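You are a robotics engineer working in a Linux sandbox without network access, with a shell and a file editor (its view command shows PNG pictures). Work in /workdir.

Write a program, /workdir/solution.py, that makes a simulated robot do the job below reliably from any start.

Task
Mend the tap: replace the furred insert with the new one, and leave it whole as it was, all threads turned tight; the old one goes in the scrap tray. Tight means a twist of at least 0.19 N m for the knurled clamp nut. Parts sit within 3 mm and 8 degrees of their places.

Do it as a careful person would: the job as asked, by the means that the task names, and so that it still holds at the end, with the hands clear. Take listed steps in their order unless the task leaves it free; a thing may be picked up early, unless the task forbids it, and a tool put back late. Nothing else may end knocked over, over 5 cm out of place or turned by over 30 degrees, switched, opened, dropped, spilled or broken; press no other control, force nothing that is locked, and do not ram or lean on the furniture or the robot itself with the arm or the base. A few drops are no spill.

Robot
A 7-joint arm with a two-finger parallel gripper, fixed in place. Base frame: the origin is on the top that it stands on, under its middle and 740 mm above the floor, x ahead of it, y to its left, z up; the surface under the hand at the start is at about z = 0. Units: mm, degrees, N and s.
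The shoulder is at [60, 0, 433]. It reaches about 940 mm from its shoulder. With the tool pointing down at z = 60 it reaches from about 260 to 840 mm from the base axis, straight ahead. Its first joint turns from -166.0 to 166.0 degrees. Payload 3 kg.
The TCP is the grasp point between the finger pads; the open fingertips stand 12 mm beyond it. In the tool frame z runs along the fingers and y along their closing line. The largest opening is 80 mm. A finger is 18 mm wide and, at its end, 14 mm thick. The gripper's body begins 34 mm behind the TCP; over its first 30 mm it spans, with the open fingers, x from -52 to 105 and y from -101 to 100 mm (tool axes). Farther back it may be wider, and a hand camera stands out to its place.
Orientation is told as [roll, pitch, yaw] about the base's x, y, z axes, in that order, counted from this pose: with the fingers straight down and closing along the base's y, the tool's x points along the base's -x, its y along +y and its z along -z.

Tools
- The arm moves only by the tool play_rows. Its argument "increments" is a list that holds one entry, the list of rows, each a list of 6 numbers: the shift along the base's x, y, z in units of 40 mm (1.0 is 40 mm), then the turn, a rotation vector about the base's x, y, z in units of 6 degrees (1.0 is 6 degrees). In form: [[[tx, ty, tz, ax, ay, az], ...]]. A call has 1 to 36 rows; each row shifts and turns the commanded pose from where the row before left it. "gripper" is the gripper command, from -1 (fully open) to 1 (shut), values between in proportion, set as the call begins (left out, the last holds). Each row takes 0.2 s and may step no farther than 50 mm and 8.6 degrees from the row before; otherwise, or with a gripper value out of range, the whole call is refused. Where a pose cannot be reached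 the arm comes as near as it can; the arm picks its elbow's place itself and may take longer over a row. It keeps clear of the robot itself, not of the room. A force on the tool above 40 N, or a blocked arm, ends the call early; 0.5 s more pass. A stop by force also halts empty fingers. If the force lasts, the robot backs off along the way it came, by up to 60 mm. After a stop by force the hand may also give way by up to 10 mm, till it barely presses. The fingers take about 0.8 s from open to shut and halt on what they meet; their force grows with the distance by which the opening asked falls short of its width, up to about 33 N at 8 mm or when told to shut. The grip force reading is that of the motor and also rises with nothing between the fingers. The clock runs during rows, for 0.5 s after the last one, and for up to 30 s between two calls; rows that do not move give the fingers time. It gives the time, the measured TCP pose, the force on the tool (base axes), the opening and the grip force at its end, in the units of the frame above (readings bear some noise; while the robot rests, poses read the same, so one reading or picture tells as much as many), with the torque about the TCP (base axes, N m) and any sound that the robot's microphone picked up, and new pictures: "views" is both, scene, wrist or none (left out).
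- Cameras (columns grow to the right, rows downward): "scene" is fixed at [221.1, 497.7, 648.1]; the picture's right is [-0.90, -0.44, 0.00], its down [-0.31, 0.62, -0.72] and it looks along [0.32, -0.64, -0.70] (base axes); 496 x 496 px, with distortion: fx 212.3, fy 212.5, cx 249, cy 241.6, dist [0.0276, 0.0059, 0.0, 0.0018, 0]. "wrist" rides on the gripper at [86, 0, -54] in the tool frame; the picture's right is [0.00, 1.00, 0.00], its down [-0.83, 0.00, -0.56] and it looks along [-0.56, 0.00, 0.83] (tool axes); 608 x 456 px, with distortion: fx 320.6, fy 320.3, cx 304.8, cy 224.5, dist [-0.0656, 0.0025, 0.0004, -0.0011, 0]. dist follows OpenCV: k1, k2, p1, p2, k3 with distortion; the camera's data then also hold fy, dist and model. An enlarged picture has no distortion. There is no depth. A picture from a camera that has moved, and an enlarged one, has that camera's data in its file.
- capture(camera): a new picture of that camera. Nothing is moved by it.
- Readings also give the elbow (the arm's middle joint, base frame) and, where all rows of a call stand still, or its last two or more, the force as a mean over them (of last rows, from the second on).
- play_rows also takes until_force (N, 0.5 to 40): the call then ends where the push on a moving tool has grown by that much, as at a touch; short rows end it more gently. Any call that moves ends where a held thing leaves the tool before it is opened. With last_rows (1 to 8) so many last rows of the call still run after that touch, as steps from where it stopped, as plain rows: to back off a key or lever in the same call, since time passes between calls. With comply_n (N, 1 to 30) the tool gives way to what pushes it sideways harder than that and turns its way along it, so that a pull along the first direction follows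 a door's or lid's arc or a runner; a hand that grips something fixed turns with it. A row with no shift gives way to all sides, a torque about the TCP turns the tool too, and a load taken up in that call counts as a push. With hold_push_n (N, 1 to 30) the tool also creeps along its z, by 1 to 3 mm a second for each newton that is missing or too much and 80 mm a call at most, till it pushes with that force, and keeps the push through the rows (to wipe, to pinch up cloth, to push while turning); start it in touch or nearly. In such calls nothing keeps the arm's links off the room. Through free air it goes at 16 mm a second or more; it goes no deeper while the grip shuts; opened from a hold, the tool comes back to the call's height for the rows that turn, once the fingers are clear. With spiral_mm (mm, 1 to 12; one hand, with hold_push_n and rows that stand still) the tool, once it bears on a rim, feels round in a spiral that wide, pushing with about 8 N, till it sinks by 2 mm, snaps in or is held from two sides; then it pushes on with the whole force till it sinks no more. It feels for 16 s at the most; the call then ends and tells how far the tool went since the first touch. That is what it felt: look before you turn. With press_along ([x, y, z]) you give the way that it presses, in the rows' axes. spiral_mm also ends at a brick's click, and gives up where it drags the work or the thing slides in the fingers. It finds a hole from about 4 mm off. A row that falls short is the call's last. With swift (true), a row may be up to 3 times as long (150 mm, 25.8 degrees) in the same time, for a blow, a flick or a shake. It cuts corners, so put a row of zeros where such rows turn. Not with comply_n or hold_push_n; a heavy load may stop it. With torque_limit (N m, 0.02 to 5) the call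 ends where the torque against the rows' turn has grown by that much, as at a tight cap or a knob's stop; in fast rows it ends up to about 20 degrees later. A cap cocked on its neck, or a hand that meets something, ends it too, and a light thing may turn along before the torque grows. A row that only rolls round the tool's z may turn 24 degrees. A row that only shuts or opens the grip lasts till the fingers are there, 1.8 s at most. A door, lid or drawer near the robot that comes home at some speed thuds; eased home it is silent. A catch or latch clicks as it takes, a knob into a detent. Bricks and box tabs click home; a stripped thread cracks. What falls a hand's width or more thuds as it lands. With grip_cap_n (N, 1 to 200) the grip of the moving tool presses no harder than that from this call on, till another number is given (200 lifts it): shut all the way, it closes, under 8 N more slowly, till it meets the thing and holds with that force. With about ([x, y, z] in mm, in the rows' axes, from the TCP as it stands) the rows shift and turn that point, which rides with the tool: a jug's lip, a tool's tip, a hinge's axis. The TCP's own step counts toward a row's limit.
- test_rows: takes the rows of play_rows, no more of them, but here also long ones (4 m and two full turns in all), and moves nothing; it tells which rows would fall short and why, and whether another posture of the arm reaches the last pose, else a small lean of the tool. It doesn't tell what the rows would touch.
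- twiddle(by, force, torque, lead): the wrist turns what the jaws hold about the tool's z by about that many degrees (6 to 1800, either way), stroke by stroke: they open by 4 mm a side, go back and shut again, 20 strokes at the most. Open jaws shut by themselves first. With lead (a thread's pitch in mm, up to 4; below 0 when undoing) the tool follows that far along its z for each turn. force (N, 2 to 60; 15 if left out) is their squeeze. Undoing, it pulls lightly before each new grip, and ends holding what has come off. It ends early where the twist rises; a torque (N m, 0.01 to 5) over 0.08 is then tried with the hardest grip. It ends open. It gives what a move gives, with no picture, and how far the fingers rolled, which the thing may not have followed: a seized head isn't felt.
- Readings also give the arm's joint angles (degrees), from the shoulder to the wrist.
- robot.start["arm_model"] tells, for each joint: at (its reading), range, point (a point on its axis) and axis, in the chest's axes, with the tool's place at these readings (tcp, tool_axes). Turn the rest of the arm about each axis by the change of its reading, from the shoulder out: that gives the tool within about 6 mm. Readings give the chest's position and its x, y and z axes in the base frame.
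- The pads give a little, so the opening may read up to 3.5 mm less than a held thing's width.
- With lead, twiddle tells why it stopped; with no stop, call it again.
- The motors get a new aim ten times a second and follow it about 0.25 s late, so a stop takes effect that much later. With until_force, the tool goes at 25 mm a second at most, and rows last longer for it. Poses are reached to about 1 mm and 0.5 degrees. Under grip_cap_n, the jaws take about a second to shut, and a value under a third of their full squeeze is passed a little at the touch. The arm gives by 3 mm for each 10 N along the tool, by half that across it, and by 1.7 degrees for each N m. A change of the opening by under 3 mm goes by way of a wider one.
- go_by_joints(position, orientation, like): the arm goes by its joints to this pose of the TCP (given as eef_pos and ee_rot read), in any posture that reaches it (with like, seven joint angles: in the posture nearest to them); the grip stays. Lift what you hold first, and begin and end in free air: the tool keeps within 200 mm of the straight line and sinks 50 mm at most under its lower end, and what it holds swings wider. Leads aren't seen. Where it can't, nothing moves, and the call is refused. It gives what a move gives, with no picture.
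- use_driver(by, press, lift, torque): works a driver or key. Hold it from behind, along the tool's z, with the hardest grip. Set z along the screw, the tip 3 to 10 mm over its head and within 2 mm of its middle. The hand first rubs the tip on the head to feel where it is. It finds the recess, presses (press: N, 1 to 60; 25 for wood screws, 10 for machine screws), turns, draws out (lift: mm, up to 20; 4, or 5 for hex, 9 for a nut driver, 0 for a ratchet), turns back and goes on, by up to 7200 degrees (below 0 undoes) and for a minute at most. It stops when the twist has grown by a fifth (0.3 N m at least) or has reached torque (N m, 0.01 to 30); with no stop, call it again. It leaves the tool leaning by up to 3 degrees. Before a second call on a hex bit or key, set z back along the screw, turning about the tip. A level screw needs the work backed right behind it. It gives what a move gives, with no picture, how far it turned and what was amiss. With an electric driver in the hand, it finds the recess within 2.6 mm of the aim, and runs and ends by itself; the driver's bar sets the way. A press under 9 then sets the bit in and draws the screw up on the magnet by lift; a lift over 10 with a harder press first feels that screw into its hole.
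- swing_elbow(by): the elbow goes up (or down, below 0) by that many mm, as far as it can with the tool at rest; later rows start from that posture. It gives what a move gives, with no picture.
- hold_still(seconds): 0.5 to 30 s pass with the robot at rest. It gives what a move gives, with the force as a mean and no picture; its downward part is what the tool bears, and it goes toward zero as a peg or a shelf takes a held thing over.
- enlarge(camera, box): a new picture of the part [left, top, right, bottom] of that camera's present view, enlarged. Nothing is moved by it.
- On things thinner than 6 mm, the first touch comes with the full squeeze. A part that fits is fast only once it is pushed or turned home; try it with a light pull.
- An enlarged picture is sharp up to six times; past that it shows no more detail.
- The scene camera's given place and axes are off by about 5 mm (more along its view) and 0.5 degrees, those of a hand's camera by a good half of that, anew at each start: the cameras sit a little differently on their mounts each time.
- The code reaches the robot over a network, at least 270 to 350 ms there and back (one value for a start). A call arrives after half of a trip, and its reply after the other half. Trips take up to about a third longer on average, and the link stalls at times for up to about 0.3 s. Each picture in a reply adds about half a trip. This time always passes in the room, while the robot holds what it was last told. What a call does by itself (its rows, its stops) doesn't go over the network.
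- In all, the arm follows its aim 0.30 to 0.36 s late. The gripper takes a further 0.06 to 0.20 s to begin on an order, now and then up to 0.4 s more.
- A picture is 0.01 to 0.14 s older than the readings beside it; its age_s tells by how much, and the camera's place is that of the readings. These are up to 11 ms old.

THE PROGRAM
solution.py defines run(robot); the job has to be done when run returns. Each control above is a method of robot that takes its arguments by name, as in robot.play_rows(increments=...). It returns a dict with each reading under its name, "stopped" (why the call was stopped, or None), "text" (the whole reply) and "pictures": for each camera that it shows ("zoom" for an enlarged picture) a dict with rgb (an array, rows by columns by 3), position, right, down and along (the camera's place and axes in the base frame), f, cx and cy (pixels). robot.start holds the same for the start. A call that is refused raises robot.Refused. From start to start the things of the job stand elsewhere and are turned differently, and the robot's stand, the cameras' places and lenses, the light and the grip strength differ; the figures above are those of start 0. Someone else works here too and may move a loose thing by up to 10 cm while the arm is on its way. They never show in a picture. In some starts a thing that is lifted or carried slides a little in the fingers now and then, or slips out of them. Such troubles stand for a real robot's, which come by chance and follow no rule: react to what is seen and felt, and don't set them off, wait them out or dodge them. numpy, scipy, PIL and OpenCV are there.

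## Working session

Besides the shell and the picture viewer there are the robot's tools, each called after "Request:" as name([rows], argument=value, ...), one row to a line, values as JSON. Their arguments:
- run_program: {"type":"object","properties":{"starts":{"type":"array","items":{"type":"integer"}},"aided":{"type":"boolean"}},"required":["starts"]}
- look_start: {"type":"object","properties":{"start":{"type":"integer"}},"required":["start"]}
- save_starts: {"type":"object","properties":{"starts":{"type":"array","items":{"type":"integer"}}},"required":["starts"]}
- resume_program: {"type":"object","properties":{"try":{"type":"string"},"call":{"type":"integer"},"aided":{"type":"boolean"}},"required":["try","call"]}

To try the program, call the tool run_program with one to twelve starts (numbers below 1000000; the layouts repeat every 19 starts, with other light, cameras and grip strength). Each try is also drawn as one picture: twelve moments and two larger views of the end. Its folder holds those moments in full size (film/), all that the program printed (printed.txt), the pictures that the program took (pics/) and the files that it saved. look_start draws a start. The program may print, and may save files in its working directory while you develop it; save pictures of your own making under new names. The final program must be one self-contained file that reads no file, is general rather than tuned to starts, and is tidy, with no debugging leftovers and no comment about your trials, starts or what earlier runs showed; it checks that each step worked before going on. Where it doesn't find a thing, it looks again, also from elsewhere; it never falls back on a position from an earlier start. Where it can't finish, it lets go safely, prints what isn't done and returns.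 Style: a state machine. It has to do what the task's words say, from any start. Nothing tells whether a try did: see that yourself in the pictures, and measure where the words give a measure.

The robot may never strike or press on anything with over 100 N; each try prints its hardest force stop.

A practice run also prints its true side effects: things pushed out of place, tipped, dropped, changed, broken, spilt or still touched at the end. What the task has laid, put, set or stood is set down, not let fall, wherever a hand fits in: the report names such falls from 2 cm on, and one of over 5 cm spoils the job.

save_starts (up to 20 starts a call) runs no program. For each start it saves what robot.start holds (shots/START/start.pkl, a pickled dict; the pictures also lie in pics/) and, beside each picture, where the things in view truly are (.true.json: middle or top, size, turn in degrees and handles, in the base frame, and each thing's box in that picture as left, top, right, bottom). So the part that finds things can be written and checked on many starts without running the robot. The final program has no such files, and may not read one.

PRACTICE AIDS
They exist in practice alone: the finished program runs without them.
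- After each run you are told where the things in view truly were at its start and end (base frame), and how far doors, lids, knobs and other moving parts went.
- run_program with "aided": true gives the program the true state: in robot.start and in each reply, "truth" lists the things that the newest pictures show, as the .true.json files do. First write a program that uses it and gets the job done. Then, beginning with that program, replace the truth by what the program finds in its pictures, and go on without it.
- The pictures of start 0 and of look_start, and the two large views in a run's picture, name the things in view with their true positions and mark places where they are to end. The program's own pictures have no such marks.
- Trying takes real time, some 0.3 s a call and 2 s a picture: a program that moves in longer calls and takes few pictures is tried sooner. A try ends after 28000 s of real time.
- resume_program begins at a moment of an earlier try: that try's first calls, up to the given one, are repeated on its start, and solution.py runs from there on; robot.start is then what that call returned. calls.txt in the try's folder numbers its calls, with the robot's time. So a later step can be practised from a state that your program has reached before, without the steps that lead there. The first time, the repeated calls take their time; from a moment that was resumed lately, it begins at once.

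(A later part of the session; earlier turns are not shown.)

View /workdir/pics/m.png

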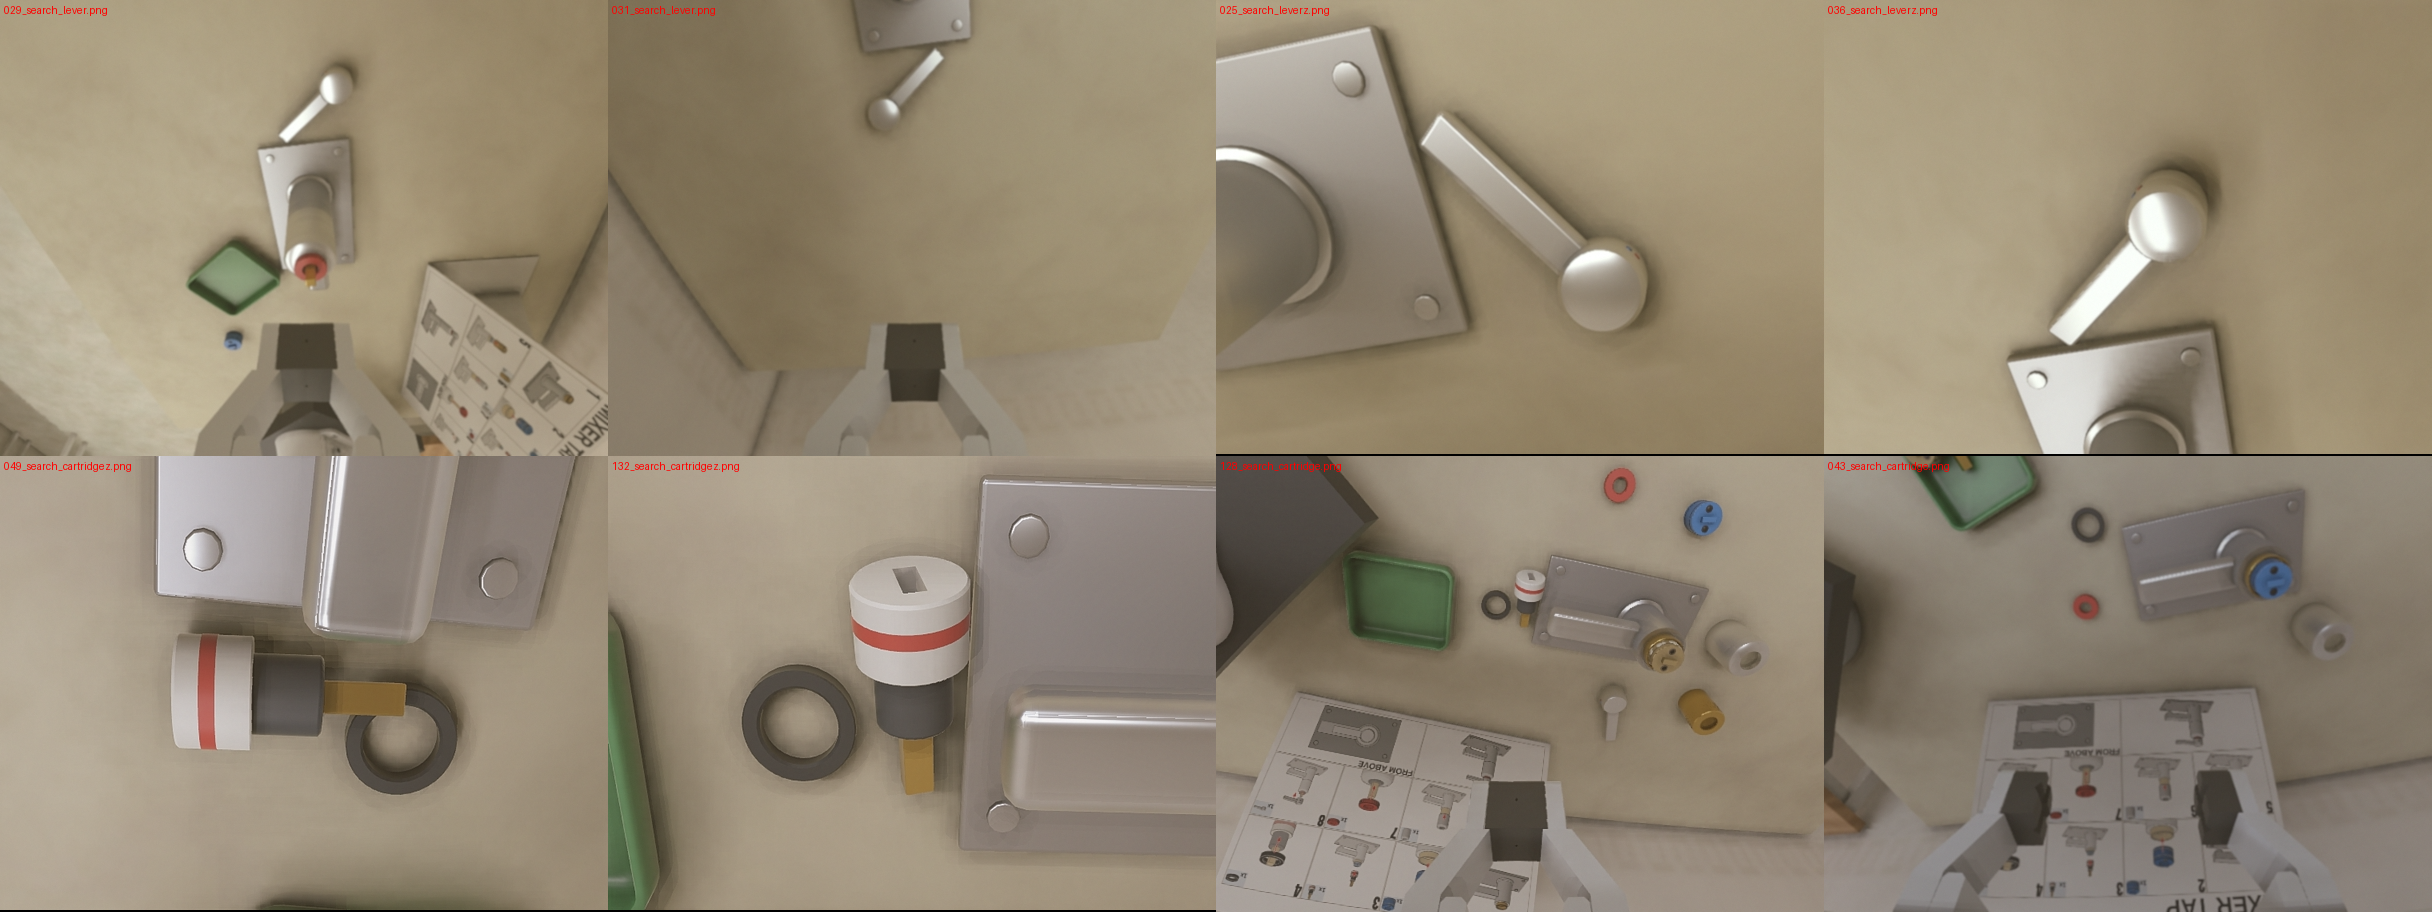

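```bash
cd /workdir; wc -l src/*; cat src/f_job.py
```

```text
  173 src/a_geometry.py
  117 src/b_things.py
  354 src/c_vision.py
  275 src/d_arm.py
  362 src/e_bench.py
  492 src/f_job.py
   83 src/z_dev.py
 1856 total


# ---------------------------------------------------------------- the job

STROKE = (-70.0, 170.0)   # the hand's twist at the two ends of a stroke on the nut
TIGHT, FIRM = 0.21, 0.29   # N m: enough for the nut, and the most that is asked of it
FIT_TURNS = (0, 0, 4, -4, 8, -8)
SWING_LAG = 28   # how far short of plumb the pinched lever hangs
MOST_TRIES = 12


class Job:
    """A state machine: each state is a method that gives the next one, or None at the end.

    Each step takes one part (look, grasp, lift), delivers it (park, scrap or fit) and checks it.
    """

    def __init__(self, robot):
        self.refusal = robot.Refused
        self.arm = Arm(robot)
        self.things = things = Things()
        self.bench = Bench(things)
        self.steps = ([(part, self.park) for part in things.stack] + [(things.old, self.scrap)]
                      + [(part, self.fit) for part in [things.new] + things.stack[::-1]])
        self.home = self.arm.tool[:2, 3]
        self.views = []
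        self.guide = None        # where the thing stands that the next part must slip over
        self.nut_is_on = True
        self.tries = self.misfits = 0

    @property
    def part(self):
        return self.steps[0][0]

    @property
    def deliver(self):
        return self.steps[0][1]

    def run(self):
        state = self.unfold
        while state:
            try:
                state = state()
            except (Setback, self.refusal) as trouble:
                print(f"Setback: {trouble}")
                self.tries += 1
                state = self.remedy(state, trouble)

    def remedy(self, state, trouble):
        """The state that follows a setback."""
        endings = {self.give_up: self.release, self.release: self.finish, self.finish: None}
        if state in endings:
            return endings[state]
        if self.tries >= MOST_TRIES:
            return self.give_up
        if isinstance(trouble, HemmedIn) and state != self.shove:
            return self.shove
        return self.after_slip if isinstance(trouble, Slipped) else self.back_off

    # ------------------------------------------------------------ moves that states share

    def travel(self, goal, opening=None):
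        """Goes clear of everything to a pose; warily if a setback leads into a tight spot."""
        arm, bench = self.arm, self.bench
        width = arm.opening if opening is None else opening
        obstacles = np.vstack([bench.solids(self.part), bench.clutter])
        wary = self.tries > 0 and clearance(goal, width, obstacles) < 12
        arm.move(*bench.route(arm, goal, width), opening=opening, wary=wary)

    def limber(self, most=35):
        """Straightens the arm, high over the tap, if its posture has drifted."""
        if self.arm.drift() > most:
            high = upright(apply(self.bench.tap, (0, 0, 390)), MIDDLE_TWIST)
            with suppress(OutOfReach):
                self.travel(high)
            if self.arm.tool[2, 3] > 150:
                self.arm.straighten(high)

    def hover(self, place, z, opening=None):
        """Brings the upright hand over a place, with the arm in its plain posture."""
        self.limber()
        self.travel(upright((*place[:2], z), twist_of(self.arm.aim)), opening)

    def head_for(self, tool, height, opening):
        """Goes to a height over a pose, which counts as barred till the hand has got there."""
        self.bench.barred.append(tool)
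        if tilt_of(tool @ DOWN) > 12:
            self.limber(12)
        self.travel(raised(tool, height), opening)

    def confirm(self, part):
        """Looks closely whether a part stands where it is thought to, and notes its pose."""
        self.travel(raised(self.bench.grasp(part, self.arm), HOVER), WIDE_OPEN)
        found = locate(part, self.arm.look_at(part, part.pose, 14), part.pose, 14)
        if found is not None:
            part.pose = found
        return found is not None

    def sightings(self, thing):
        """Poses that a thing may have, as seen from above its last place and round the tap."""
        tap = self.bench.tap[:2, 3]
        away = thing.pose[:2, 3] - tap
        vantages = [tap + away * min(1, 280 / (norm(away) + 1))]
        vantages += [tap + 140 * heading(turn) for turn in (0, 120, 240)]
        seen = []
        for vantage in map(self.bench.open_spot, vantages):
            self.hover(vantage, 350)
            guesses = [pose(vantage) @ rest for rest in thing.rests(1)]
            views = self.bench.masked(self.arm.look_round(), thing)
            places = candidates(thing, views, guesses, 330, partial(self.bench.is_open, thing))
            fresh = (place for place in places
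                     if all(norm(thing.middle(place) - middle) > 22 for middle in seen))
            for place in islice(fresh, 2):
                seen.append(thing.middle(place))
                yield place

    def inspect(self, part, sighting):
        """Looks at a spot from four sides; gives the part's pose if it is there in any way."""
        arm, bench = self.arm, self.bench
        middle = part.middle(sighting)
        if sighting[2, 3] > 80:
            vantage, z, likeness = middle[:2], 290, 0.5
            guesses = [bench.tap @ perch for perch in part.perches()]
        else:
            vantage = bench.open_spot(middle)
            z, likeness = 230 + norm(vantage - middle[:2]) / 2, 0.42
            guesses = [bench.ground_at(middle) @ rest for rest in part.rests(4)]
        self.hover(vantage, z, WIDE_OPEN)
        frame = pose(middle - (0, 0, part.height / 2), yaw_of(sighting))
        views = bench.masked(arm.look_round(lambda: arm.look_at(part, frame, 40)), part)
        return identify(part, views, guesses, partial(bench.is_open, part), likeness)

    def set_down(self, tool):
        """Lowers the held part until the surface bears it, and lets go."""
        arm, part, z = self.arm, self.part, tool[2, 3]
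        borne = arm.feel(z - 10, 4, slow=18 if part.stands else 30)
        if part.stands and (not borne or abs(arm.tool[2, 3] - z) > 15):
            raise Setback(f"the {part.name} did not come to rest where it should")
        arm.let_go(12 if part is self.things.old else 24)

    def empty_hand(self):
        """Lowers whatever the fingers still pinch until it is borne, lets go and backs away."""
        arm = self.arm
        arm.part = None
        with suppress(Setback):
            arm.follow([arm.aim] * 3)
        if arm.opening > 3:
            arm.feel(14, 4, step=3)
        arm.follow([arm.aim], opening=arm.span + 26)
        arm.feel(arm.aim[2, 3] + 50, 15)

    def grip_nut(self, twist, squeeze):
        """Winds the open hand back round the nut and grips it."""
        arm, nut = self.arm, self.things.nut
        nut.pose = raised(self.bench.tap, nut.seat)
        arm.spin(twist)
        arm.ease(upright(apply(nut.pose, (0, 0, nut.grip + 0.7)), twist))
        arm.shut_on(nut, squeeze)

    def nip_up(self):
        """Turns the nut on by small steps; gives the twist that it bears in the last of them."""
        torques = []
        while len(torques) < 3 or (len(torques) < 8 and np.mean(torques[-3:]) < FIRM):
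            self.arm.spin(twist_of(self.arm.aim) - 2.5)
            torques.append(self.arm.torque)
        return np.mean(torques[-3:])

    # ------------------------------------------------------------ states

    def unfold(self):
        """Brings an arm that stands close by the robot's mast out to the side, clear of it."""
        arm = self.arm
        if bearing(arm.tool[:, 3]) > 100:
            if arm.is_hooked():
                arm.unhook()
            self.home = SHOULDER[:2] + (0, 450)
            with suppress(self.refusal):
                arm.straighten(upright((*self.home, 450), MIDDLE_TWIST))
        return self.survey

    def survey(self):
        """Finds the tap, the tray, the new insert and the free table."""
        arm, things, bench = self.arm, self.things, self.bench
        vantage = self.home + 130 * heading(100 * self.tries) * bool(self.tries)
        arm.move(raised(arm.aim, 450 - arm.aim[2, 3]), upright((*vantage, 450), twist_of(arm.aim)),
                 wary=bool(self.tries))
        self.views += arm.look_round()
        for rank, (guess, _) in enumerate(find_taps(self.views, vantage, 560)):
            above = upright((*guess[:2, 3], 430), twist_of(arm.aim))
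            if shortfall(above) == 0:
                arm.move(above, wary=bool(rank or self.tries))
                views = arm.look_round()
                tap, agreement = fit_tap(self.views + views, reconcile(views, guess[:2, 3]))
                if agreement > 0.44:
                    break
        else:
            raise Setback("the tap was not found")
        self.views += views
        arm.move(upright((*tap[:2, 3], 260), twist_of(arm.aim)))
        near = arm.look_round()
        tap, _ = fit_tap(self.views + near, tap)
        arm.camera.table_colour = np.median(colours_on(views + near, tap, 160, 0), 0)
        for thing in (things.tray, things.new):
            places = candidates(thing, self.views + near, [pose(tap[:2, 3])], 480)
            if not places:
                raise Setback(f"the {thing.name} was not found")
            thing.pose = places[0]
        for part in things.stack + [things.old]:
            part.pose = part.fitted(tap)
        bench.tap = tap
        bench.map_clutter(self.views)
        self.tries = 0
        return self.look

    def look(self):
        """Makes sure of the place of the step's part."""
        self.limber()
        if self.part is self.things.nut and self.nut_is_on:
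            return self.find_axis
        return self.grasp if self.part.stands and self.confirm(self.part) else self.search

    def search(self):
        """Looks for a part that has been moved or has fallen: on the tap, then on the table.

        The cartridge may have lost its loose pressure ring, which then gets a step of its own.
        """
        part, things, tap = self.part, self.things, self.bench.tap
        if part is things.cartridge and things.collar.pose is None:
            part.shape = CORE + COLLAR.raised(23.4).bare()
            things.collar.pose = things.collar.fitted(tap)
            self.steps.insert(self.steps.index((things.nut, self.fit)), (things.collar, self.fit))
        likely = [part.fitted(tap)] if apart(part.pose, tap) < 100 else []
        for sighting in chain(likely, self.sightings(part)):
            found = self.inspect(part, sighting)
            if found is not None:
                part.pose = found
                return self.grasp
        self.tries += 4
        raise Setback(f"the {part.name} was not found")

    def grasp(self):
        """Takes the part, unless it has come to its place by itself."""
        arm, part, bench = self.arm, self.part, self.bench
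        if (part is self.things.collar and bench.is_seated(part)
                or part is self.things.old and bench.in_tray(part)):
            return self.advance
        tool = bench.grasp(part, arm)
        self.head_for(tool, 42, part.width + 26)
        arm.ease(raised(tool, 27))
        arm.feel(tool[2, 3], 10, step=4)
        if abs(arm.tool[2, 3] - tool[2, 3]) > 3:
            raise Setback(f"the hand met something on its way to the {part.name}")
        bench.barred.clear()
        by_handle = part.handle and apart(tool, part.pose) > part.handle
        arm.shut_on(part, LIGHT if by_handle else HARD)
        return self.dangle if by_handle else self.lift

    def shove(self):
        """Pushes a part with the shut fingers to where the hand has room to take it."""
        arm, part = self.arm, self.part
        start, end = self.bench.sweep(part)
        self.head_for(start, 170, None)
        arm.follow([arm.aim], opening=0)
        if not arm.follow(leg(arm.aim, start, 5), until_force=6):
            arm.follow(leg(arm.aim, end, 4), until_force=8)
            part.pose = pose((arm.tool - start)[:2, 3]) @ part.pose
        arm.move(raised(arm.aim, 120))
        return self.search

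    def dangle(self):
        """Lets the fallen lever swing in a light pinch until it hangs along the fingers."""
        arm = self.arm
        side = np.sign(arm.held[0, 3])
        pivot = pose(apply(arm.held, HANDLE_END))
        if arm.feel(150, 10):
            arm.let_go()
            raise Setback("the lever is caught")
        high = raised(arm.aim, 160)
        arm.move(high, high @ pose(pitch=side * SWING_LAG))
        arm.follow([arm.aim] * 2, opening=0, grip_cap_n=HARD)
        view = arm.look()
        swings = (pivot @ pose((0, 0, slide), pitch=-side * angle) @ inv(pivot)
                  for angle, slide in product(range(65, 116, 5), (3, 9, 15, 21)))
        seen, _ = ranked(refine(LEVER, [view], arm.tool @ swing @ arm.held, [2, 2, 2, 2, 2, 2])
                         for swing in swings)[0]
        arm.held = inv(arm.tool) @ seen
        return self.regrasp

    def find_axis(self):
        """Measures the tap's axis and the camera's error closely, on the nut."""
        arm, nut = self.arm, self.things.nut
        self.hover(self.bench.tap[:, 3], 215, WIDE_OPEN)
        nut.pose = nut.fitted(self.bench.tap)
        views = arm.look_round(lambda: arm.look_at(nut, nut.pose, 8))
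        arm.camera.doubt(arm.camera.error)
        placed, agreement = refine(NUT + BOSS.raised(21).bare(), views, nut.pose,
                                   [2, 2, 0, 0, 0, 0], (3, 2, 1.2, 0.8, 0.6), calibrate=True)
        if agreement > nut.likeness:
            self.bench.tap = moved_to(self.bench.tap, placed[:2, 3])
        elif not self.tries:
            raise Setback("the clamp nut was not seen on the tap")
        arm.ease(upright(apply(self.bench.tap, (0, 0, 180)), twist_of(arm.aim)), nut.width + 18)
        if arm.feel(nut.seat + nut.grip + 2, 10):
            raise Setback("the hand met something on its way to the clamp nut")
        return self.tighten if self.deliver == self.fit else self.unscrew

    def unscrew(self):
        """Turns the nut stroke by stroke until a light pull finds it free."""
        arm = self.arm
        for stroke in range(9):
            self.grip_nut(STROKE[0], HARD)
            arm.spin(STROKE[1], rise=1.2)
            if (stroke >= 4 or self.tries) and not arm.feel(arm.aim[2, 3] + 12, 10, step=2):
                self.nut_is_on = False
                return self.lift
            arm.let_go(15)
        raise Setback("the clamp nut did not come off")

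    def lift(self):
        """Draws the held part out of the tap, or raises it off the table."""
        arm, part, bench = self.arm, self.part, self.bench
        on_tap = bench.on_tap(part)
        if on_tap and tilt_of(part.pose) > 8:
            righted = pose((*bench.tap[:2, 3], part.pose[2, 3]), yaw_of(part.pose))
            arm.follow(leg(arm.aim, righted @ inv(arm.held), 3, 3), until_force=15)
        if arm.feel(arm.aim[2, 3] + max(25, (part.mouth + 10 - part.pose[2, 3]) * on_tap), 15):
            self.nut_is_on |= part is self.things.nut and on_tap
            raise Setback(f"the {part.name} is caught")
        if part.handle and bench.is_under_spout(part):
            arm.move(pose(-90 * heading(yaw_of(part.pose))) @ arm.aim, wary=True)
        return self.carry

    def carry(self):
        return self.deliver if tilt_of(self.arm.held @ DOWN) < 10 else self.regrasp

    def park(self):
        part = self.part
        tool = self.bench.parking(part, self.arm)
        self.travel(raised(tool, 70))
        self.set_down(tool)
        self.bench.tried.clear()
        part.pose = part.settled(part.pose)
        return self.check

    def regrasp(self):
        """Puts a part that is held aslant on free table, to take it again in a better way."""
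        self.arm.move(raised(self.arm.aim, max(0, 230 - self.arm.aim[2, 3])))
        self.park()
        drawn = self.arm.aim @ pose((0, 0, -35))
        self.arm.move(drawn, raised(drawn, 170))
        self.tries += 1
        return self.look if self.tries < MOST_TRIES else self.give_up

    def scrap(self):
        """Makes sure of the tray's place and stands the furred insert in it."""
        arm, tray = self.arm, self.things.tray
        for guess in chain([tray.pose], self.sightings(tray)):
            tray.pose = guess
            self.travel(raised(self.bench.scrapping(self.part, arm), HOVER))
            found = locate(tray, arm.look(), guess, 20)
            if found is not None:
                break
        else:
            raise Setback("the scrap tray was not found")
        tray.pose = found
        tool = self.bench.scrapping(self.part, arm)
        self.travel(raised(tool, 45))
        arm.ease(raised(tool, 32))
        self.set_down(tool)
        self.part.pose = pose((*self.part.pose[:2, 3], TRAY_FLOOR), yaw_of(self.part.pose))
        return self.check

    def fit(self):
        """Sees how the part sits in the fingers, lines it up and pushes it home."""
        arm, part, bench = self.arm, self.part, self.bench
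        attempt, crosswise = divmod(self.misfits, 2 if part.period == 90 else 1)
        turn = FIT_TURNS[attempt % len(FIT_TURNS)] * bool(part.period) + 90 * crosswise
        place = bench.tap[:2, 3] if self.guide is None or attempt % 2 else self.guide
        target = pose((*place, part.seat), yaw_of(bench.tap) + turn)
        twist = (twist_of(arm.aim) + MIDDLE_TWIST) / 2
        twist = STROKE[1] if part is self.things.nut else twist
        lead = part.mouth - part.seat
        self.travel(raised(bench.fitting(part, arm.held, target, twist), lead + 16))
        seen = locate_held(part, arm.look_at(part, part.pose, 6), part.pose)
        if seen is not None:
            arm.held = inv(arm.tool) @ seen
        if tilt_of(arm.held @ DOWN) > 10:
            return self.regrasp
        tool = bench.fitting(part, arm.held, target, twist)
        arm.ease(raised(tool, lead + 4))
        if not self.push_home(tool[2, 3]):
            self.misfits += 1
            raise Setback(f"the {part.name} did not go home")
        if apart(arm.tool, tool) > 1.2:
            arm.follow([moved_to(arm.aim, tool[:2, 3])] * 2)
        part.pose = pose((*place, part.seat), yaw_of(part.pose)) @ part.sag
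        if part is self.things.nut:
            return self.tighten
        arm.let_go()
        return self.check

    def push_home(self, z):
        """Pushes lightly, then a little harder, then feeling round; tells whether it is home."""
        arm = self.arm
        for force, spiral in ((5, False), (10, False), (5, True)):
            if spiral:
                arm.follow([arm.aim] * 10, hold_push_n=6, spiral_mm=3)
            touched = arm.feel(z - 7, force, step=3)
            if touched and abs(arm.tool[2, 3] - z) < 2.5:
                return True
        return False

    def tighten(self):
        """Turns the nut on stroke by stroke until the wrist feels it tight."""
        arm, nut = self.arm, self.things.nut
        self.nut_is_on = True
        fast_strokes = 3 if arm.part is nut else 0
        for stroke in range(9):
            if arm.part is None:
                self.grip_nut(STROKE[1], GENTLE)
            rate = 22 if stroke < fast_strokes else 7.2
            stopped = arm.spin(STROKE[0], rise=-1.2, rate=rate, torque_limit=0.17)
            if (stopped or arm.torque > 0.15) and self.nip_up() >= TIGHT:
                arm.let_go()
                nut.pose = nut.fitted(self.bench.tap)
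                return self.check
            arm.let_go(15)
        raise Setback("the clamp nut did not get tight")

    def check(self):
        """Backs away and makes sure that the part stays where it belongs."""
        arm, part, things = self.arm, self.part, self.things
        arm.move(raised(arm.aim, HOVER))
        found = locate(part, arm.look_at(part, part.pose, 10), part.pose, 10)
        if found is None:
            raise Setback(f"the {part.name} is not seen where it was put")
        part.pose = found
        if self.deliver == self.fit:
            askew = abs(wrap(yaw_of(found) - yaw_of(self.bench.tap))) * (part is things.lever)
            if apart(found, self.bench.tap) > 2.5 or askew > 3:
                raise Setback(f"the {part.name} sits askew")
            self.guide = found[:2, 3] if part is things.new else None
            if part in (things.shroud, things.ring):
                view = arm.look_at(things.cartridge, things.cartridge.pose, 4)
                stem, _ = refine(STEM, [view], things.cartridge.pose, [1.5, 1.5, 0, 0, 0, 3])
                self.guide = stem[:2, 3]
        return self.advance

    def advance(self):
        self.steps.pop(0)
        self.tries = self.misfits = 0
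        return self.look if self.steps else self.finish

    def back_off(self):
        """After a setback: comes clear and takes the step up again."""
        arm = self.arm
        if self.bench.tap is None:
            return self.unfold
        if arm.part is self.things.nut and self.nut_is_on:
            arm.let_go()
        with suppress(OutOfReach):
            if arm.part:
                self.lift()
            else:
                arm.feel(arm.aim[2, 3] + 50, 15)
        self.limber()
        return self.carry if arm.part else self.look

    def after_slip(self):
        self.empty_hand()
        return self.search

    def give_up(self):
        """Tells what is not done and stands down what is held."""
        verbs = {self.park: "take off", self.scrap: "scrap", self.fit: "fit"}
        print("Not done:", "; ".join(f"{verbs[how]} the {part.name}" for part, how in self.steps))
        if self.arm.part:
            self.lift()
            self.park()
        return self.finish

    def release(self):
        self.empty_hand()
        return self.finish

    def finish(self):
        """Raises the hand clear of the work."""
        self.arm.move(raised(self.arm.aim, max(0, 340 - self.arm.aim[2, 3])))


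def run(robot):
    Job(robot).run()
```

```bash
cd /workdir; cat src/e_bench.py
```

```text
# ---------------------------------------------------------------- room to move

HAND_BOXES = [((-52, -101, -150), (40, 101, -34)), ((0, -60, -150), (112, 60, -34)),
              ((-60, -60, -290), (60, 60, -150))]
WRIST_BOX = [((-250, -100, -72), (40, 100, 300))]
CLUTTER_HEIGHT = 300.0
STAND_RADIUS, STAND_HEIGHT = 300.0, 110.0   # the robot's own stand
HOVER = 65.0
STOOP = 27.0   # the most that the hand can lean to its camera's side, down at the table


def gap_to(boxes, frame, points):
    """The least distance from boxes in a frame to the points; below 0 if some lie inside."""
    local = apply(inv(frame), points)
    gaps = []
    for low, high in boxes:
        outside = np.maximum(low - local, local - high)
        gaps.append(norm(np.maximum(outside, 0), axis=1) + np.minimum(outside.max(1), 0))
    return np.min(gaps, initial=200.0)


def clearance(tool, opening, points, part=None, held=None):
    """The least distance from the hand and a held part to the points."""
    half = opening / 2
    fingers = [((-9, -half - 14, -5), (9, half + 14, 12)),
               ((-11, -half - 30, -34), (11, half + 30, -5))]
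    points = points[np.abs(points[:, :2] - tool[:2, 3]).max(1) < 200 + 200 * norm(tool[:2, 2])]
    return min(gap_to(HAND_BOXES + fingers, tool, points),
               gap_to(part.shape.boxes(), tool @ held, points) if part else np.inf)


def wrist_clearance(tool, points):
    place = apply(tool, (0, 0, -HAND_LENGTH))
    return gap_to(WRIST_BOX, pose(place, bearing(place)), points)


def fits_in(tool, opening, points, least):
    """Whether the arm can take a pose with some room left between it and the points."""
    return (in_reach(tool) and clearance(tool, opening, points) - 3 * strain(tool) >= least
            and wrist_clearance(tool, points) > -10)


class Bench:
    """What stands on the table, and the ways and poses that keep clear of it."""

    CELL, HALF = 5.0, 520.0

    def __init__(self, things):
        self.things = things
        self.tap = None
        self.clutter = np.zeros((0, 3))
        self.tried = []    # places that were chosen for parking
        self.barred = []   # poses that the hand could not get to

    def map_clutter(self, views):
        """Takes whatever is neither bare table nor a known thing to be a tall obstacle."""
        axis = np.arange(-self.HALF, self.HALF + 1, self.CELL)
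        self.grid = np.dstack(np.meshgrid(axis, axis, 0)) + self.tap[:3, 3]
        blocked = cluttered(views, self.grid)
        for placed, low, high in ((self.tap, (-90, -75), (165, 75)),
                                  (self.things.tray.pose, (-80, -70), (80, 70)),
                                  (self.things.new.pose, (-32, -32), (32, 32))):
            local = apply(inv(placed), self.grid)[..., :2]
            blocked &= ~((local > low) & (local < high)).all(2)
        blocked = ndimage.binary_opening(blocked, iterations=2)
        fields, _ = ndimage.label(~(blocked | ndimage.binary_closing(blocked, iterations=4)))
        blocked = fields != fields[len(axis) // 2, len(axis) // 2]
        self.room = ndimage.distance_transform_edt(~blocked) * self.CELL
        rim = self.grid[blocked & ~ndimage.binary_erosion(blocked, border_value=1)][::2]
        walls = np.vstack([rim + [0, 0, z] for z in np.arange(CLUTTER_HEIGHT, 0, -29)])
        by_stand = norm(walls[:, :2], axis=1) < STAND_RADIUS
        self.clutter = walls[~by_stand | (walls[:, 2] < STAND_HEIGHT)]

    def room_at(self, place):
        """How far a place on the table is from the clutter."""
        cell = (place[1::-1] - self.grid[0, 0, 1::-1]) / self.CELL
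        return ndimage.map_coordinates(self.room, cell[:, None], order=0)[0]

    def ground_at(self, place):
        """The pose under a place, on the table or on the tap's plate."""
        x, y, _ = apply(inv(self.tap), place)
        return pose((*place[:2], 7.5 * (-73 < x < 134 and abs(y) < 59)))

    def open_spot(self, place):
        """The nearest place over which the hand can turn round without meeting the clutter."""
        spots = self.grid[self.room >= min(135, self.room.max())][:, :2]
        return spots[norm(spots - place[:2], axis=1).argmin()]

    def is_open(self, thing, placed):
        """Whether a thing could be at a pose: on the tap, or on the table where nothing else is."""
        middle = np.r_[thing.middle(placed)[:2], 25]
        gaps = [gap_to(PLATE.boxes(), self.tap, [middle])]
        gaps += [gap_to(other.shape.boxes(), other.pose, [middle])
                 for other in self.things.all if other is not thing]
        return placed[2, 3] > 80 or (min(gaps) > 8 and self.room_at(middle) > 5
                                     and norm(middle) < 880)

    def masked(self, views, sought):
        """The views without the edges of the things on the table that are not sought."""
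        known = [(thing.shape, thing.pose) for thing in self.things.all
                 if thing is not sought and not self.on_tap(thing)]
        for view, (shape, placed) in product(views, known + [(PLATE + SPOUT, self.tap)]):
            view.ignore(shape, placed)
        return views

    def solids(self, without=None):
        """Points all over the tap and the loose things."""
        points = [apply(thing.pose, thing.shape.outline()) for thing in self.things.all
                  if thing.pose is not None and thing is not without]
        if self.tap is not None:
            points.append(apply(self.tap, BODY.outline()))
        return np.vstack(points + [np.zeros((0, 3))])

    def on_tap(self, part):
        return apart(part.pose, self.tap) < 25 and part.pose[2, 3] > 80

    def is_seated(self, part):
        return self.on_tap(part) and part.pose[2, 3] < part.seat + 4 and tilt_of(part.pose) <= 8

    def is_under_spout(self, part):
        x, y, z = apply(inv(self.tap) @ part.pose, part.shape.outline()).T
        return np.any((20 < x) & (x < 132) & (np.abs(y) < 19) & (z < 60))

    def in_tray(self, part):
        x, y, z = apply(inv(self.things.tray.pose), part.middle(part.pose))
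        return abs(x) < 50 and abs(y) < 40 and z < 26

    def route(self, arm, goal, opening):
        """The corners of the lowest way up, across and down that keeps clear of everything."""
        solids = self.solids(arm.part)

        def gaps(poses, points):
            return [clearance(tool, opening, points, arm.part, arm.held) for tool in poses]

        lowest = max(arm.aim[2, 3], goal[2, 3])
        for z in np.arange(lowest, max(lowest + 1, CLUTTER_HEIGHT + 130), 12):
            ends = [within_reach(raised(tool, z - tool[2, 3])) for tool in (arm.aim, goal)]
            across = [within_reach(tool) for tool in between(*ends, np.linspace(0, 1, 20))]
            beside = np.minimum(gaps(across, self.clutter),
                                [wrist_clearance(tool, self.clutter) for tool in across])
            if (min(gaps(across, solids)) > 14
                    and min(beside) > min(14, beside[0] - 5, beside[-1] - 5)):
                break
        return [end for end, tool in zip(ends, (arm.aim, goal)) if z > tool[2, 3] + 1] + [goal]

    def leeway(self, tool, opening, solids, enough):
        """How well the hand keeps clear; the clutter counts less, as it is mapped too large."""
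        return (min(clearance(tool, opening, solids), enough)
                + 0.5 * min(clearance(tool, opening, self.clutter) - enough, 0))

    def upright_grips(self, part, leans):
        """(merit, pose) pairs for taking a standing part from above."""
        stand, turns = part.pose, [(turn, 0) for turn in range(0, 360, 15)]
        if self.is_seated(part):
            stand = pose((*part.pose[:2, 3], part.seat), yaw_of(part.pose))
        if part.handle:
            square = min((0, 180), key=lambda turn: abs(
                twist_of(self.tap @ pose(yaw=turn) @ DOWN) - MIDDLE_TWIST))
            skews = (0,) if self.on_tap(part) else (0, -15, 15, -30, 30)
            turns = [(square + skew, abs(skew)) for skew in skews]
        for lean, (turn, skew) in product(leans, turns):
            grip = pose((0, 0, part.grip), turn, lean) @ DOWN
            stranded = part.keeps_turn and not in_reach(part.fitted(self.tap) @ grip)
            yield -0.1 * abs(lean) - 0.4 * skew - 8 * stranded, stand @ grip

    @staticmethod
    def fallen_grips(part, leans):
        """(merit, pose) pairs for taking a fallen part; a stoop is always toward its top."""
        x, y, z = part.pose[:3, 2]
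        top = math.degrees(math.atan2(y, x))
        waist = apply(part.pose, (0, 0, part.waist))
        heel = min(22, 57 * (waist[2] - 8) / (part.width / 2 + 27))
        turns, heels = [top + 180] + [top] * (STOOP not in leans), (0, heel, -heel)
        if z < -0.7:
            waist = apply(part.pose, (0, 0, part.crown - part.waist - 5))
            turns, heels = range(0, 360, 15), (0,)
        for turn, lean, heel in product(turns, leans, heels):
            tool = pose(waist, turn, roll=heel) @ DOWN @ pose(pitch=-lean)
            yield -0.3 * abs(lean - leans[0]) - 0.4 * abs(heel), tool @ pose((0, 0, -7))

    @staticmethod
    def lever_grips(part, spot):
        """(merit, pose) pairs for taking the fallen lever from above at a spot of it."""
        x, y, z = apply(part.pose, spot)
        for turn in (0, 180):
            yield 0, pose((x, y, max(z + 5, 14)), yaw_of(part.pose) + turn) @ DOWN

    def grips(self, part):
        """The sets of grips on a part, the best first, each with the room that it needs.

        The second set is for where the hand is short of room.
        """
        if part.stands:
            return [(self.upright_grips(part, (0,)), 8),
                    (self.upright_grips(part, (0, -15, 15, -22, 22, -28, 28)), -3)]
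        if part.handle:
            return [(self.lever_grips(part, HANDLE_END), 8),
                    (self.lever_grips(part, (0, 0, part.waist)), 2)]
        return [(self.fallen_grips(part, (STOOP,)), 5), (self.fallen_grips(part, (0, 20, -25)), 2)]

    def is_untried(self, tool):
        """Whether a pose differs from those that the hand has failed to get to."""
        changes = (steps_through([tool, other])[0] for other in self.barred)
        return all(norm(change[:3]) > 20 or norm(change[3:]) > 35 for change in changes)

    def grasp(self, part, arm):
        """The pose in which to take a part."""
        on_tap = self.on_tap(part)
        solids, opening = np.zeros((0, 3)) if on_tap else self.solids(part), part.width + 26
        for grips, least in self.grips(part):
            options = [(tool, merit + self.leeway(tool, opening, solids, 25) - 3 * strain(tool)
                        - 0.04 * abs(twist_of(tool) - MIDDLE_TWIST)
                        - 0.02 * abs(twist_of(tool) - twist_of(arm.aim)))
                       for merit, tool in grips
                       if fits_in(tool, opening, solids, least) and (on_tap or self.is_untried(tool))]
            if options:
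                return arm.first_in_reach(options)
        raise HemmedIn(f"the hand has no room at the {part.name}")

    @staticmethod
    def pushes(part, way):
        """(merit, pose) pairs for the shut fingers behind a part; it had better not roll or turn."""
        frame = pose(part.middle(part.pose)[:2], way)
        body = apply(part.pose, part.shape.outline())
        x, y, z = apply(inv(frame), body).T
        rolling = 0 if part.handle else abs(part.pose[:3, 2] @ frame[:3, 1])
        for aside, twist, lean in product((0, 0.8 * y.min(), 0.8 * y.max()), range(-75, 170, 15),
                                          (0, -STOOP, 35)):
            tips = (x[np.abs(y - aside) < 20].min() - 20, aside,
                    z.min() + 0.4 * np.ptp(z) + abs(lean) / 7)
            tool = upright(apply(frame, tips), twist) @ pose(pitch=lean) @ pose((0, 0, -12))
            if clearance(tool, 0, body) > 1:
                skew = abs(wrap(yaw_of(tool) - way, 180))
                yield -30 * rolling - 12 * bool(aside) - 0.2 * abs(lean) - 0.05 * skew, tool

    def sweep(self, part):
        """The start and end of the push that brings a part farthest into the open."""
        solids = self.solids(part)
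        standing = solids[solids[:, 2] > 9]
        options = []
        for way in range(0, 360, 15):
            shifts = [pose(length * heading(way)) for length in range(0, 181, 20)]
            room = np.array([min(gap_to(part.shape.boxes(), placed, standing),
                                 2 * self.room_at(placed[:, 3]),
                                 2 * (270 - abs(norm(placed[:2, 3]) - 560)))
                             for placed in shifts @ part.pose])
            gains = 0.5 * (room - room[0]) - 2 * np.arange(len(shifts))
            gains = gains[np.minimum.accumulate(room) > min(5, room[0] - 8)]
            for merit, start in self.pushes(part, way) if gains.max() > 0 else ():
                track = list(takewhile(lambda tool: fits_in(tool, 0, solids, 1),
                                       shifts[:len(gains)] @ start))
                if len(track) > 2 and self.is_untried(start):
                    last = 2 + gains[2:len(track)].argmax()
                    free = min(self.leeway(track[i], 0, solids, 10) for i in (0, last))
                    options.append((start, track[last], merit + free + gains[last]))
        if not options:
            raise HemmedIn(f"the hand has no room to push the {part.name}")
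        return ranked(options)[0][:2]

    @staticmethod
    def fitting(part, held, target, twist):
        """The tool's pose that puts a held part at a pose in the tap, nearest to a twist."""
        options = []
        for turn in range(0, 360, max(part.period, 180) if part.period else 5):
            tool = target @ pose(yaw=turn) @ inv(held)
            cost = abs(wrap(turn)) if part.keeps_turn else abs(twist_of(tool) - twist)
            options.append((cost + 500 * (not in_reach(tool)), tool))
        return min(options, key=lambda option: option[0])[1]

    def parking(self, part, arm):
        """The tool's pose that puts the held part on free table, out of later steps' way."""
        for _ in range(8):
            tool = self.free_stand(part, arm)
            self.tried.append(part.middle(tool @ arm.held)[:2])
            if arm.reaches(tool):
                return tool
        raise Setback(f"no free place for the {part.name} is within reach")

    @staticmethod
    def laying(part, arm):
        """The hand's lean for putting the held part down, and the twists to try with it.

        The hand cannot lean far enough to stand a fallen part quite upright, so the part is let go
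        on the edge of its foot and rocks the rest of the way. One that was taken upright across
        its side, or on its head, is laid so that the hand can stoop toward its top next time.
        """
        twists = sorted(range(-30, 151, 30), key=lambda twist: abs(twist - twist_of(arm.aim)))
        if part.handle and abs(arm.held[2, 0]) > 0.7:
            hand = moved_to(pose(pitch=-52) @ inv(arm.held), (0, 0, 0))
            return pose(yaw=-yaw_of(hand @ DOWN)) @ hand, twists
        x, _, z = (arm.held @ inv(part.rest))[:3, 2]
        slant = math.degrees(math.atan2(x, -z))
        if part.handle and tilt_of(arm.held @ DOWN) > 45:
            lean = 0
        elif not -45 < slant < 82:
            lean = slant - 102 if 140 < slant < 165 else 0
            twists += [-55, -75]
        else:
            sway = 0.55 * math.degrees(math.atan2(2 * part.radius, part.height))
            lean = min(slant, max(slant - sway, 34))
            if lean > 12:
                twists.sort(key=lambda twist: abs(twist - 10))
        return DOWN @ pose(pitch=lean), twists

    def is_handy(self, part, placed, obstacles):
        """Whether a part that is let go at a pose will be open to the best kind of grip."""
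        grips, least = self.grips(replace(part, pose=part.settled(placed)))[0]
        return any(strain(tool) < 2 and fits_in(tool, part.width + 26, obstacles, least + 8)
                   for merit, tool in grips if merit == 0)

    def free_places(self, part, farthest, margin):
        """Places on the table that keep a margin from everything, the nearest to the tap first."""
        places = self.grid[::3, ::3][self.room[::3, ::3] > 60]
        spread, way = norm(places, axis=1), norm(places - self.tap[:3, 3], axis=1)
        free = (370 < spread) & (spread < 740) & (125 < way) & (way < farthest)
        for spot in self.tried:
            free &= norm(places[:, :2] - spot, axis=1) > 35
        for other in self.things.all:
            if other is not part and not self.on_tap(other):
                least = other.extent + part.extent + 2 * margin
                if other in (self.things.new, self.things.tray) and part.height > 40:
                    least = max(least, 120 + part.extent + margin)
                free &= norm(places[:, :2] - other.pose[:2, 3], axis=1) > least
        return (place for place in places[free][way[free].argsort()]
                if wrist_clearance(upright(place, 0), self.clutter) >= margin)

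    def free_stand(self, part, arm):
        hand, twists = self.laying(part, arm)
        lying = hand @ arm.held
        offset = np.r_[part.middle(lying)[:2], apply(lying, part.shape.outline())[:, 2].min()]
        solids = self.solids(part)
        obstacles = np.vstack([solids, self.clutter])
        for farthest, margin, choosy in ((260, 26, True), (300, 18, True), (340, 12, True),
                                         (500, 12, False)):
            for place, twist in product(self.free_places(part, farthest, margin), twists):
                tool = pose(place, bearing(place) + twist) @ pose(-offset) @ hand
                if (strain(tool) < 2 and fits_in(tool, 0, solids, 0)
                        and clearance(tool, arm.opening + 26, obstacles, part, arm.held) > margin
                        and (not choosy or self.is_handy(part, tool @ arm.held, obstacles))):
                    return tool
        raise Setback(f"there is no free place for the {part.name}")

    def scrapping(self, part, arm):
        """The tool's pose that stands the held part in the tray, as near its middle as it can."""
        solids, tray = self.solids(part), self.things.tray.pose
        lean_axis = np.r_[heading(bearing(tray[:, 3]) - 90), 0]
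        stands = []
        for lean in (0, 8, 16, 24) if norm(tray[:2, 3]) > 600 else (0,):
            lift = TRAY_FLOOR + part.radius * math.sin(math.radians(lean))
            for x, y in np.mgrid[-32:33:8, -24:25:8].reshape(2, -1).T:
                stand = nudge(np.r_[apply(tray, (x, y, lift)), lean * lean_axis])
                if shortfall(stand @ inv(arm.held)) == 0:
                    stands.append((0.15 * math.hypot(x, y) + 0.3 * lean, stand))
        options = []
        for cost, stand in sorted(stands, key=lambda option: option[0])[:42:2]:
            tools = [stand @ pose(yaw=turn) @ inv(arm.held) for turn in range(0, 360, 15)]
            options += [(tool, self.leeway(tool, part.width + 12, solids, 15) - cost
                         - 0.02 * abs(twist_of(tool) - MIDDLE_TWIST))
                        for tool in tools if in_reach(tool)]
        return arm.first_in_reach(options)
```

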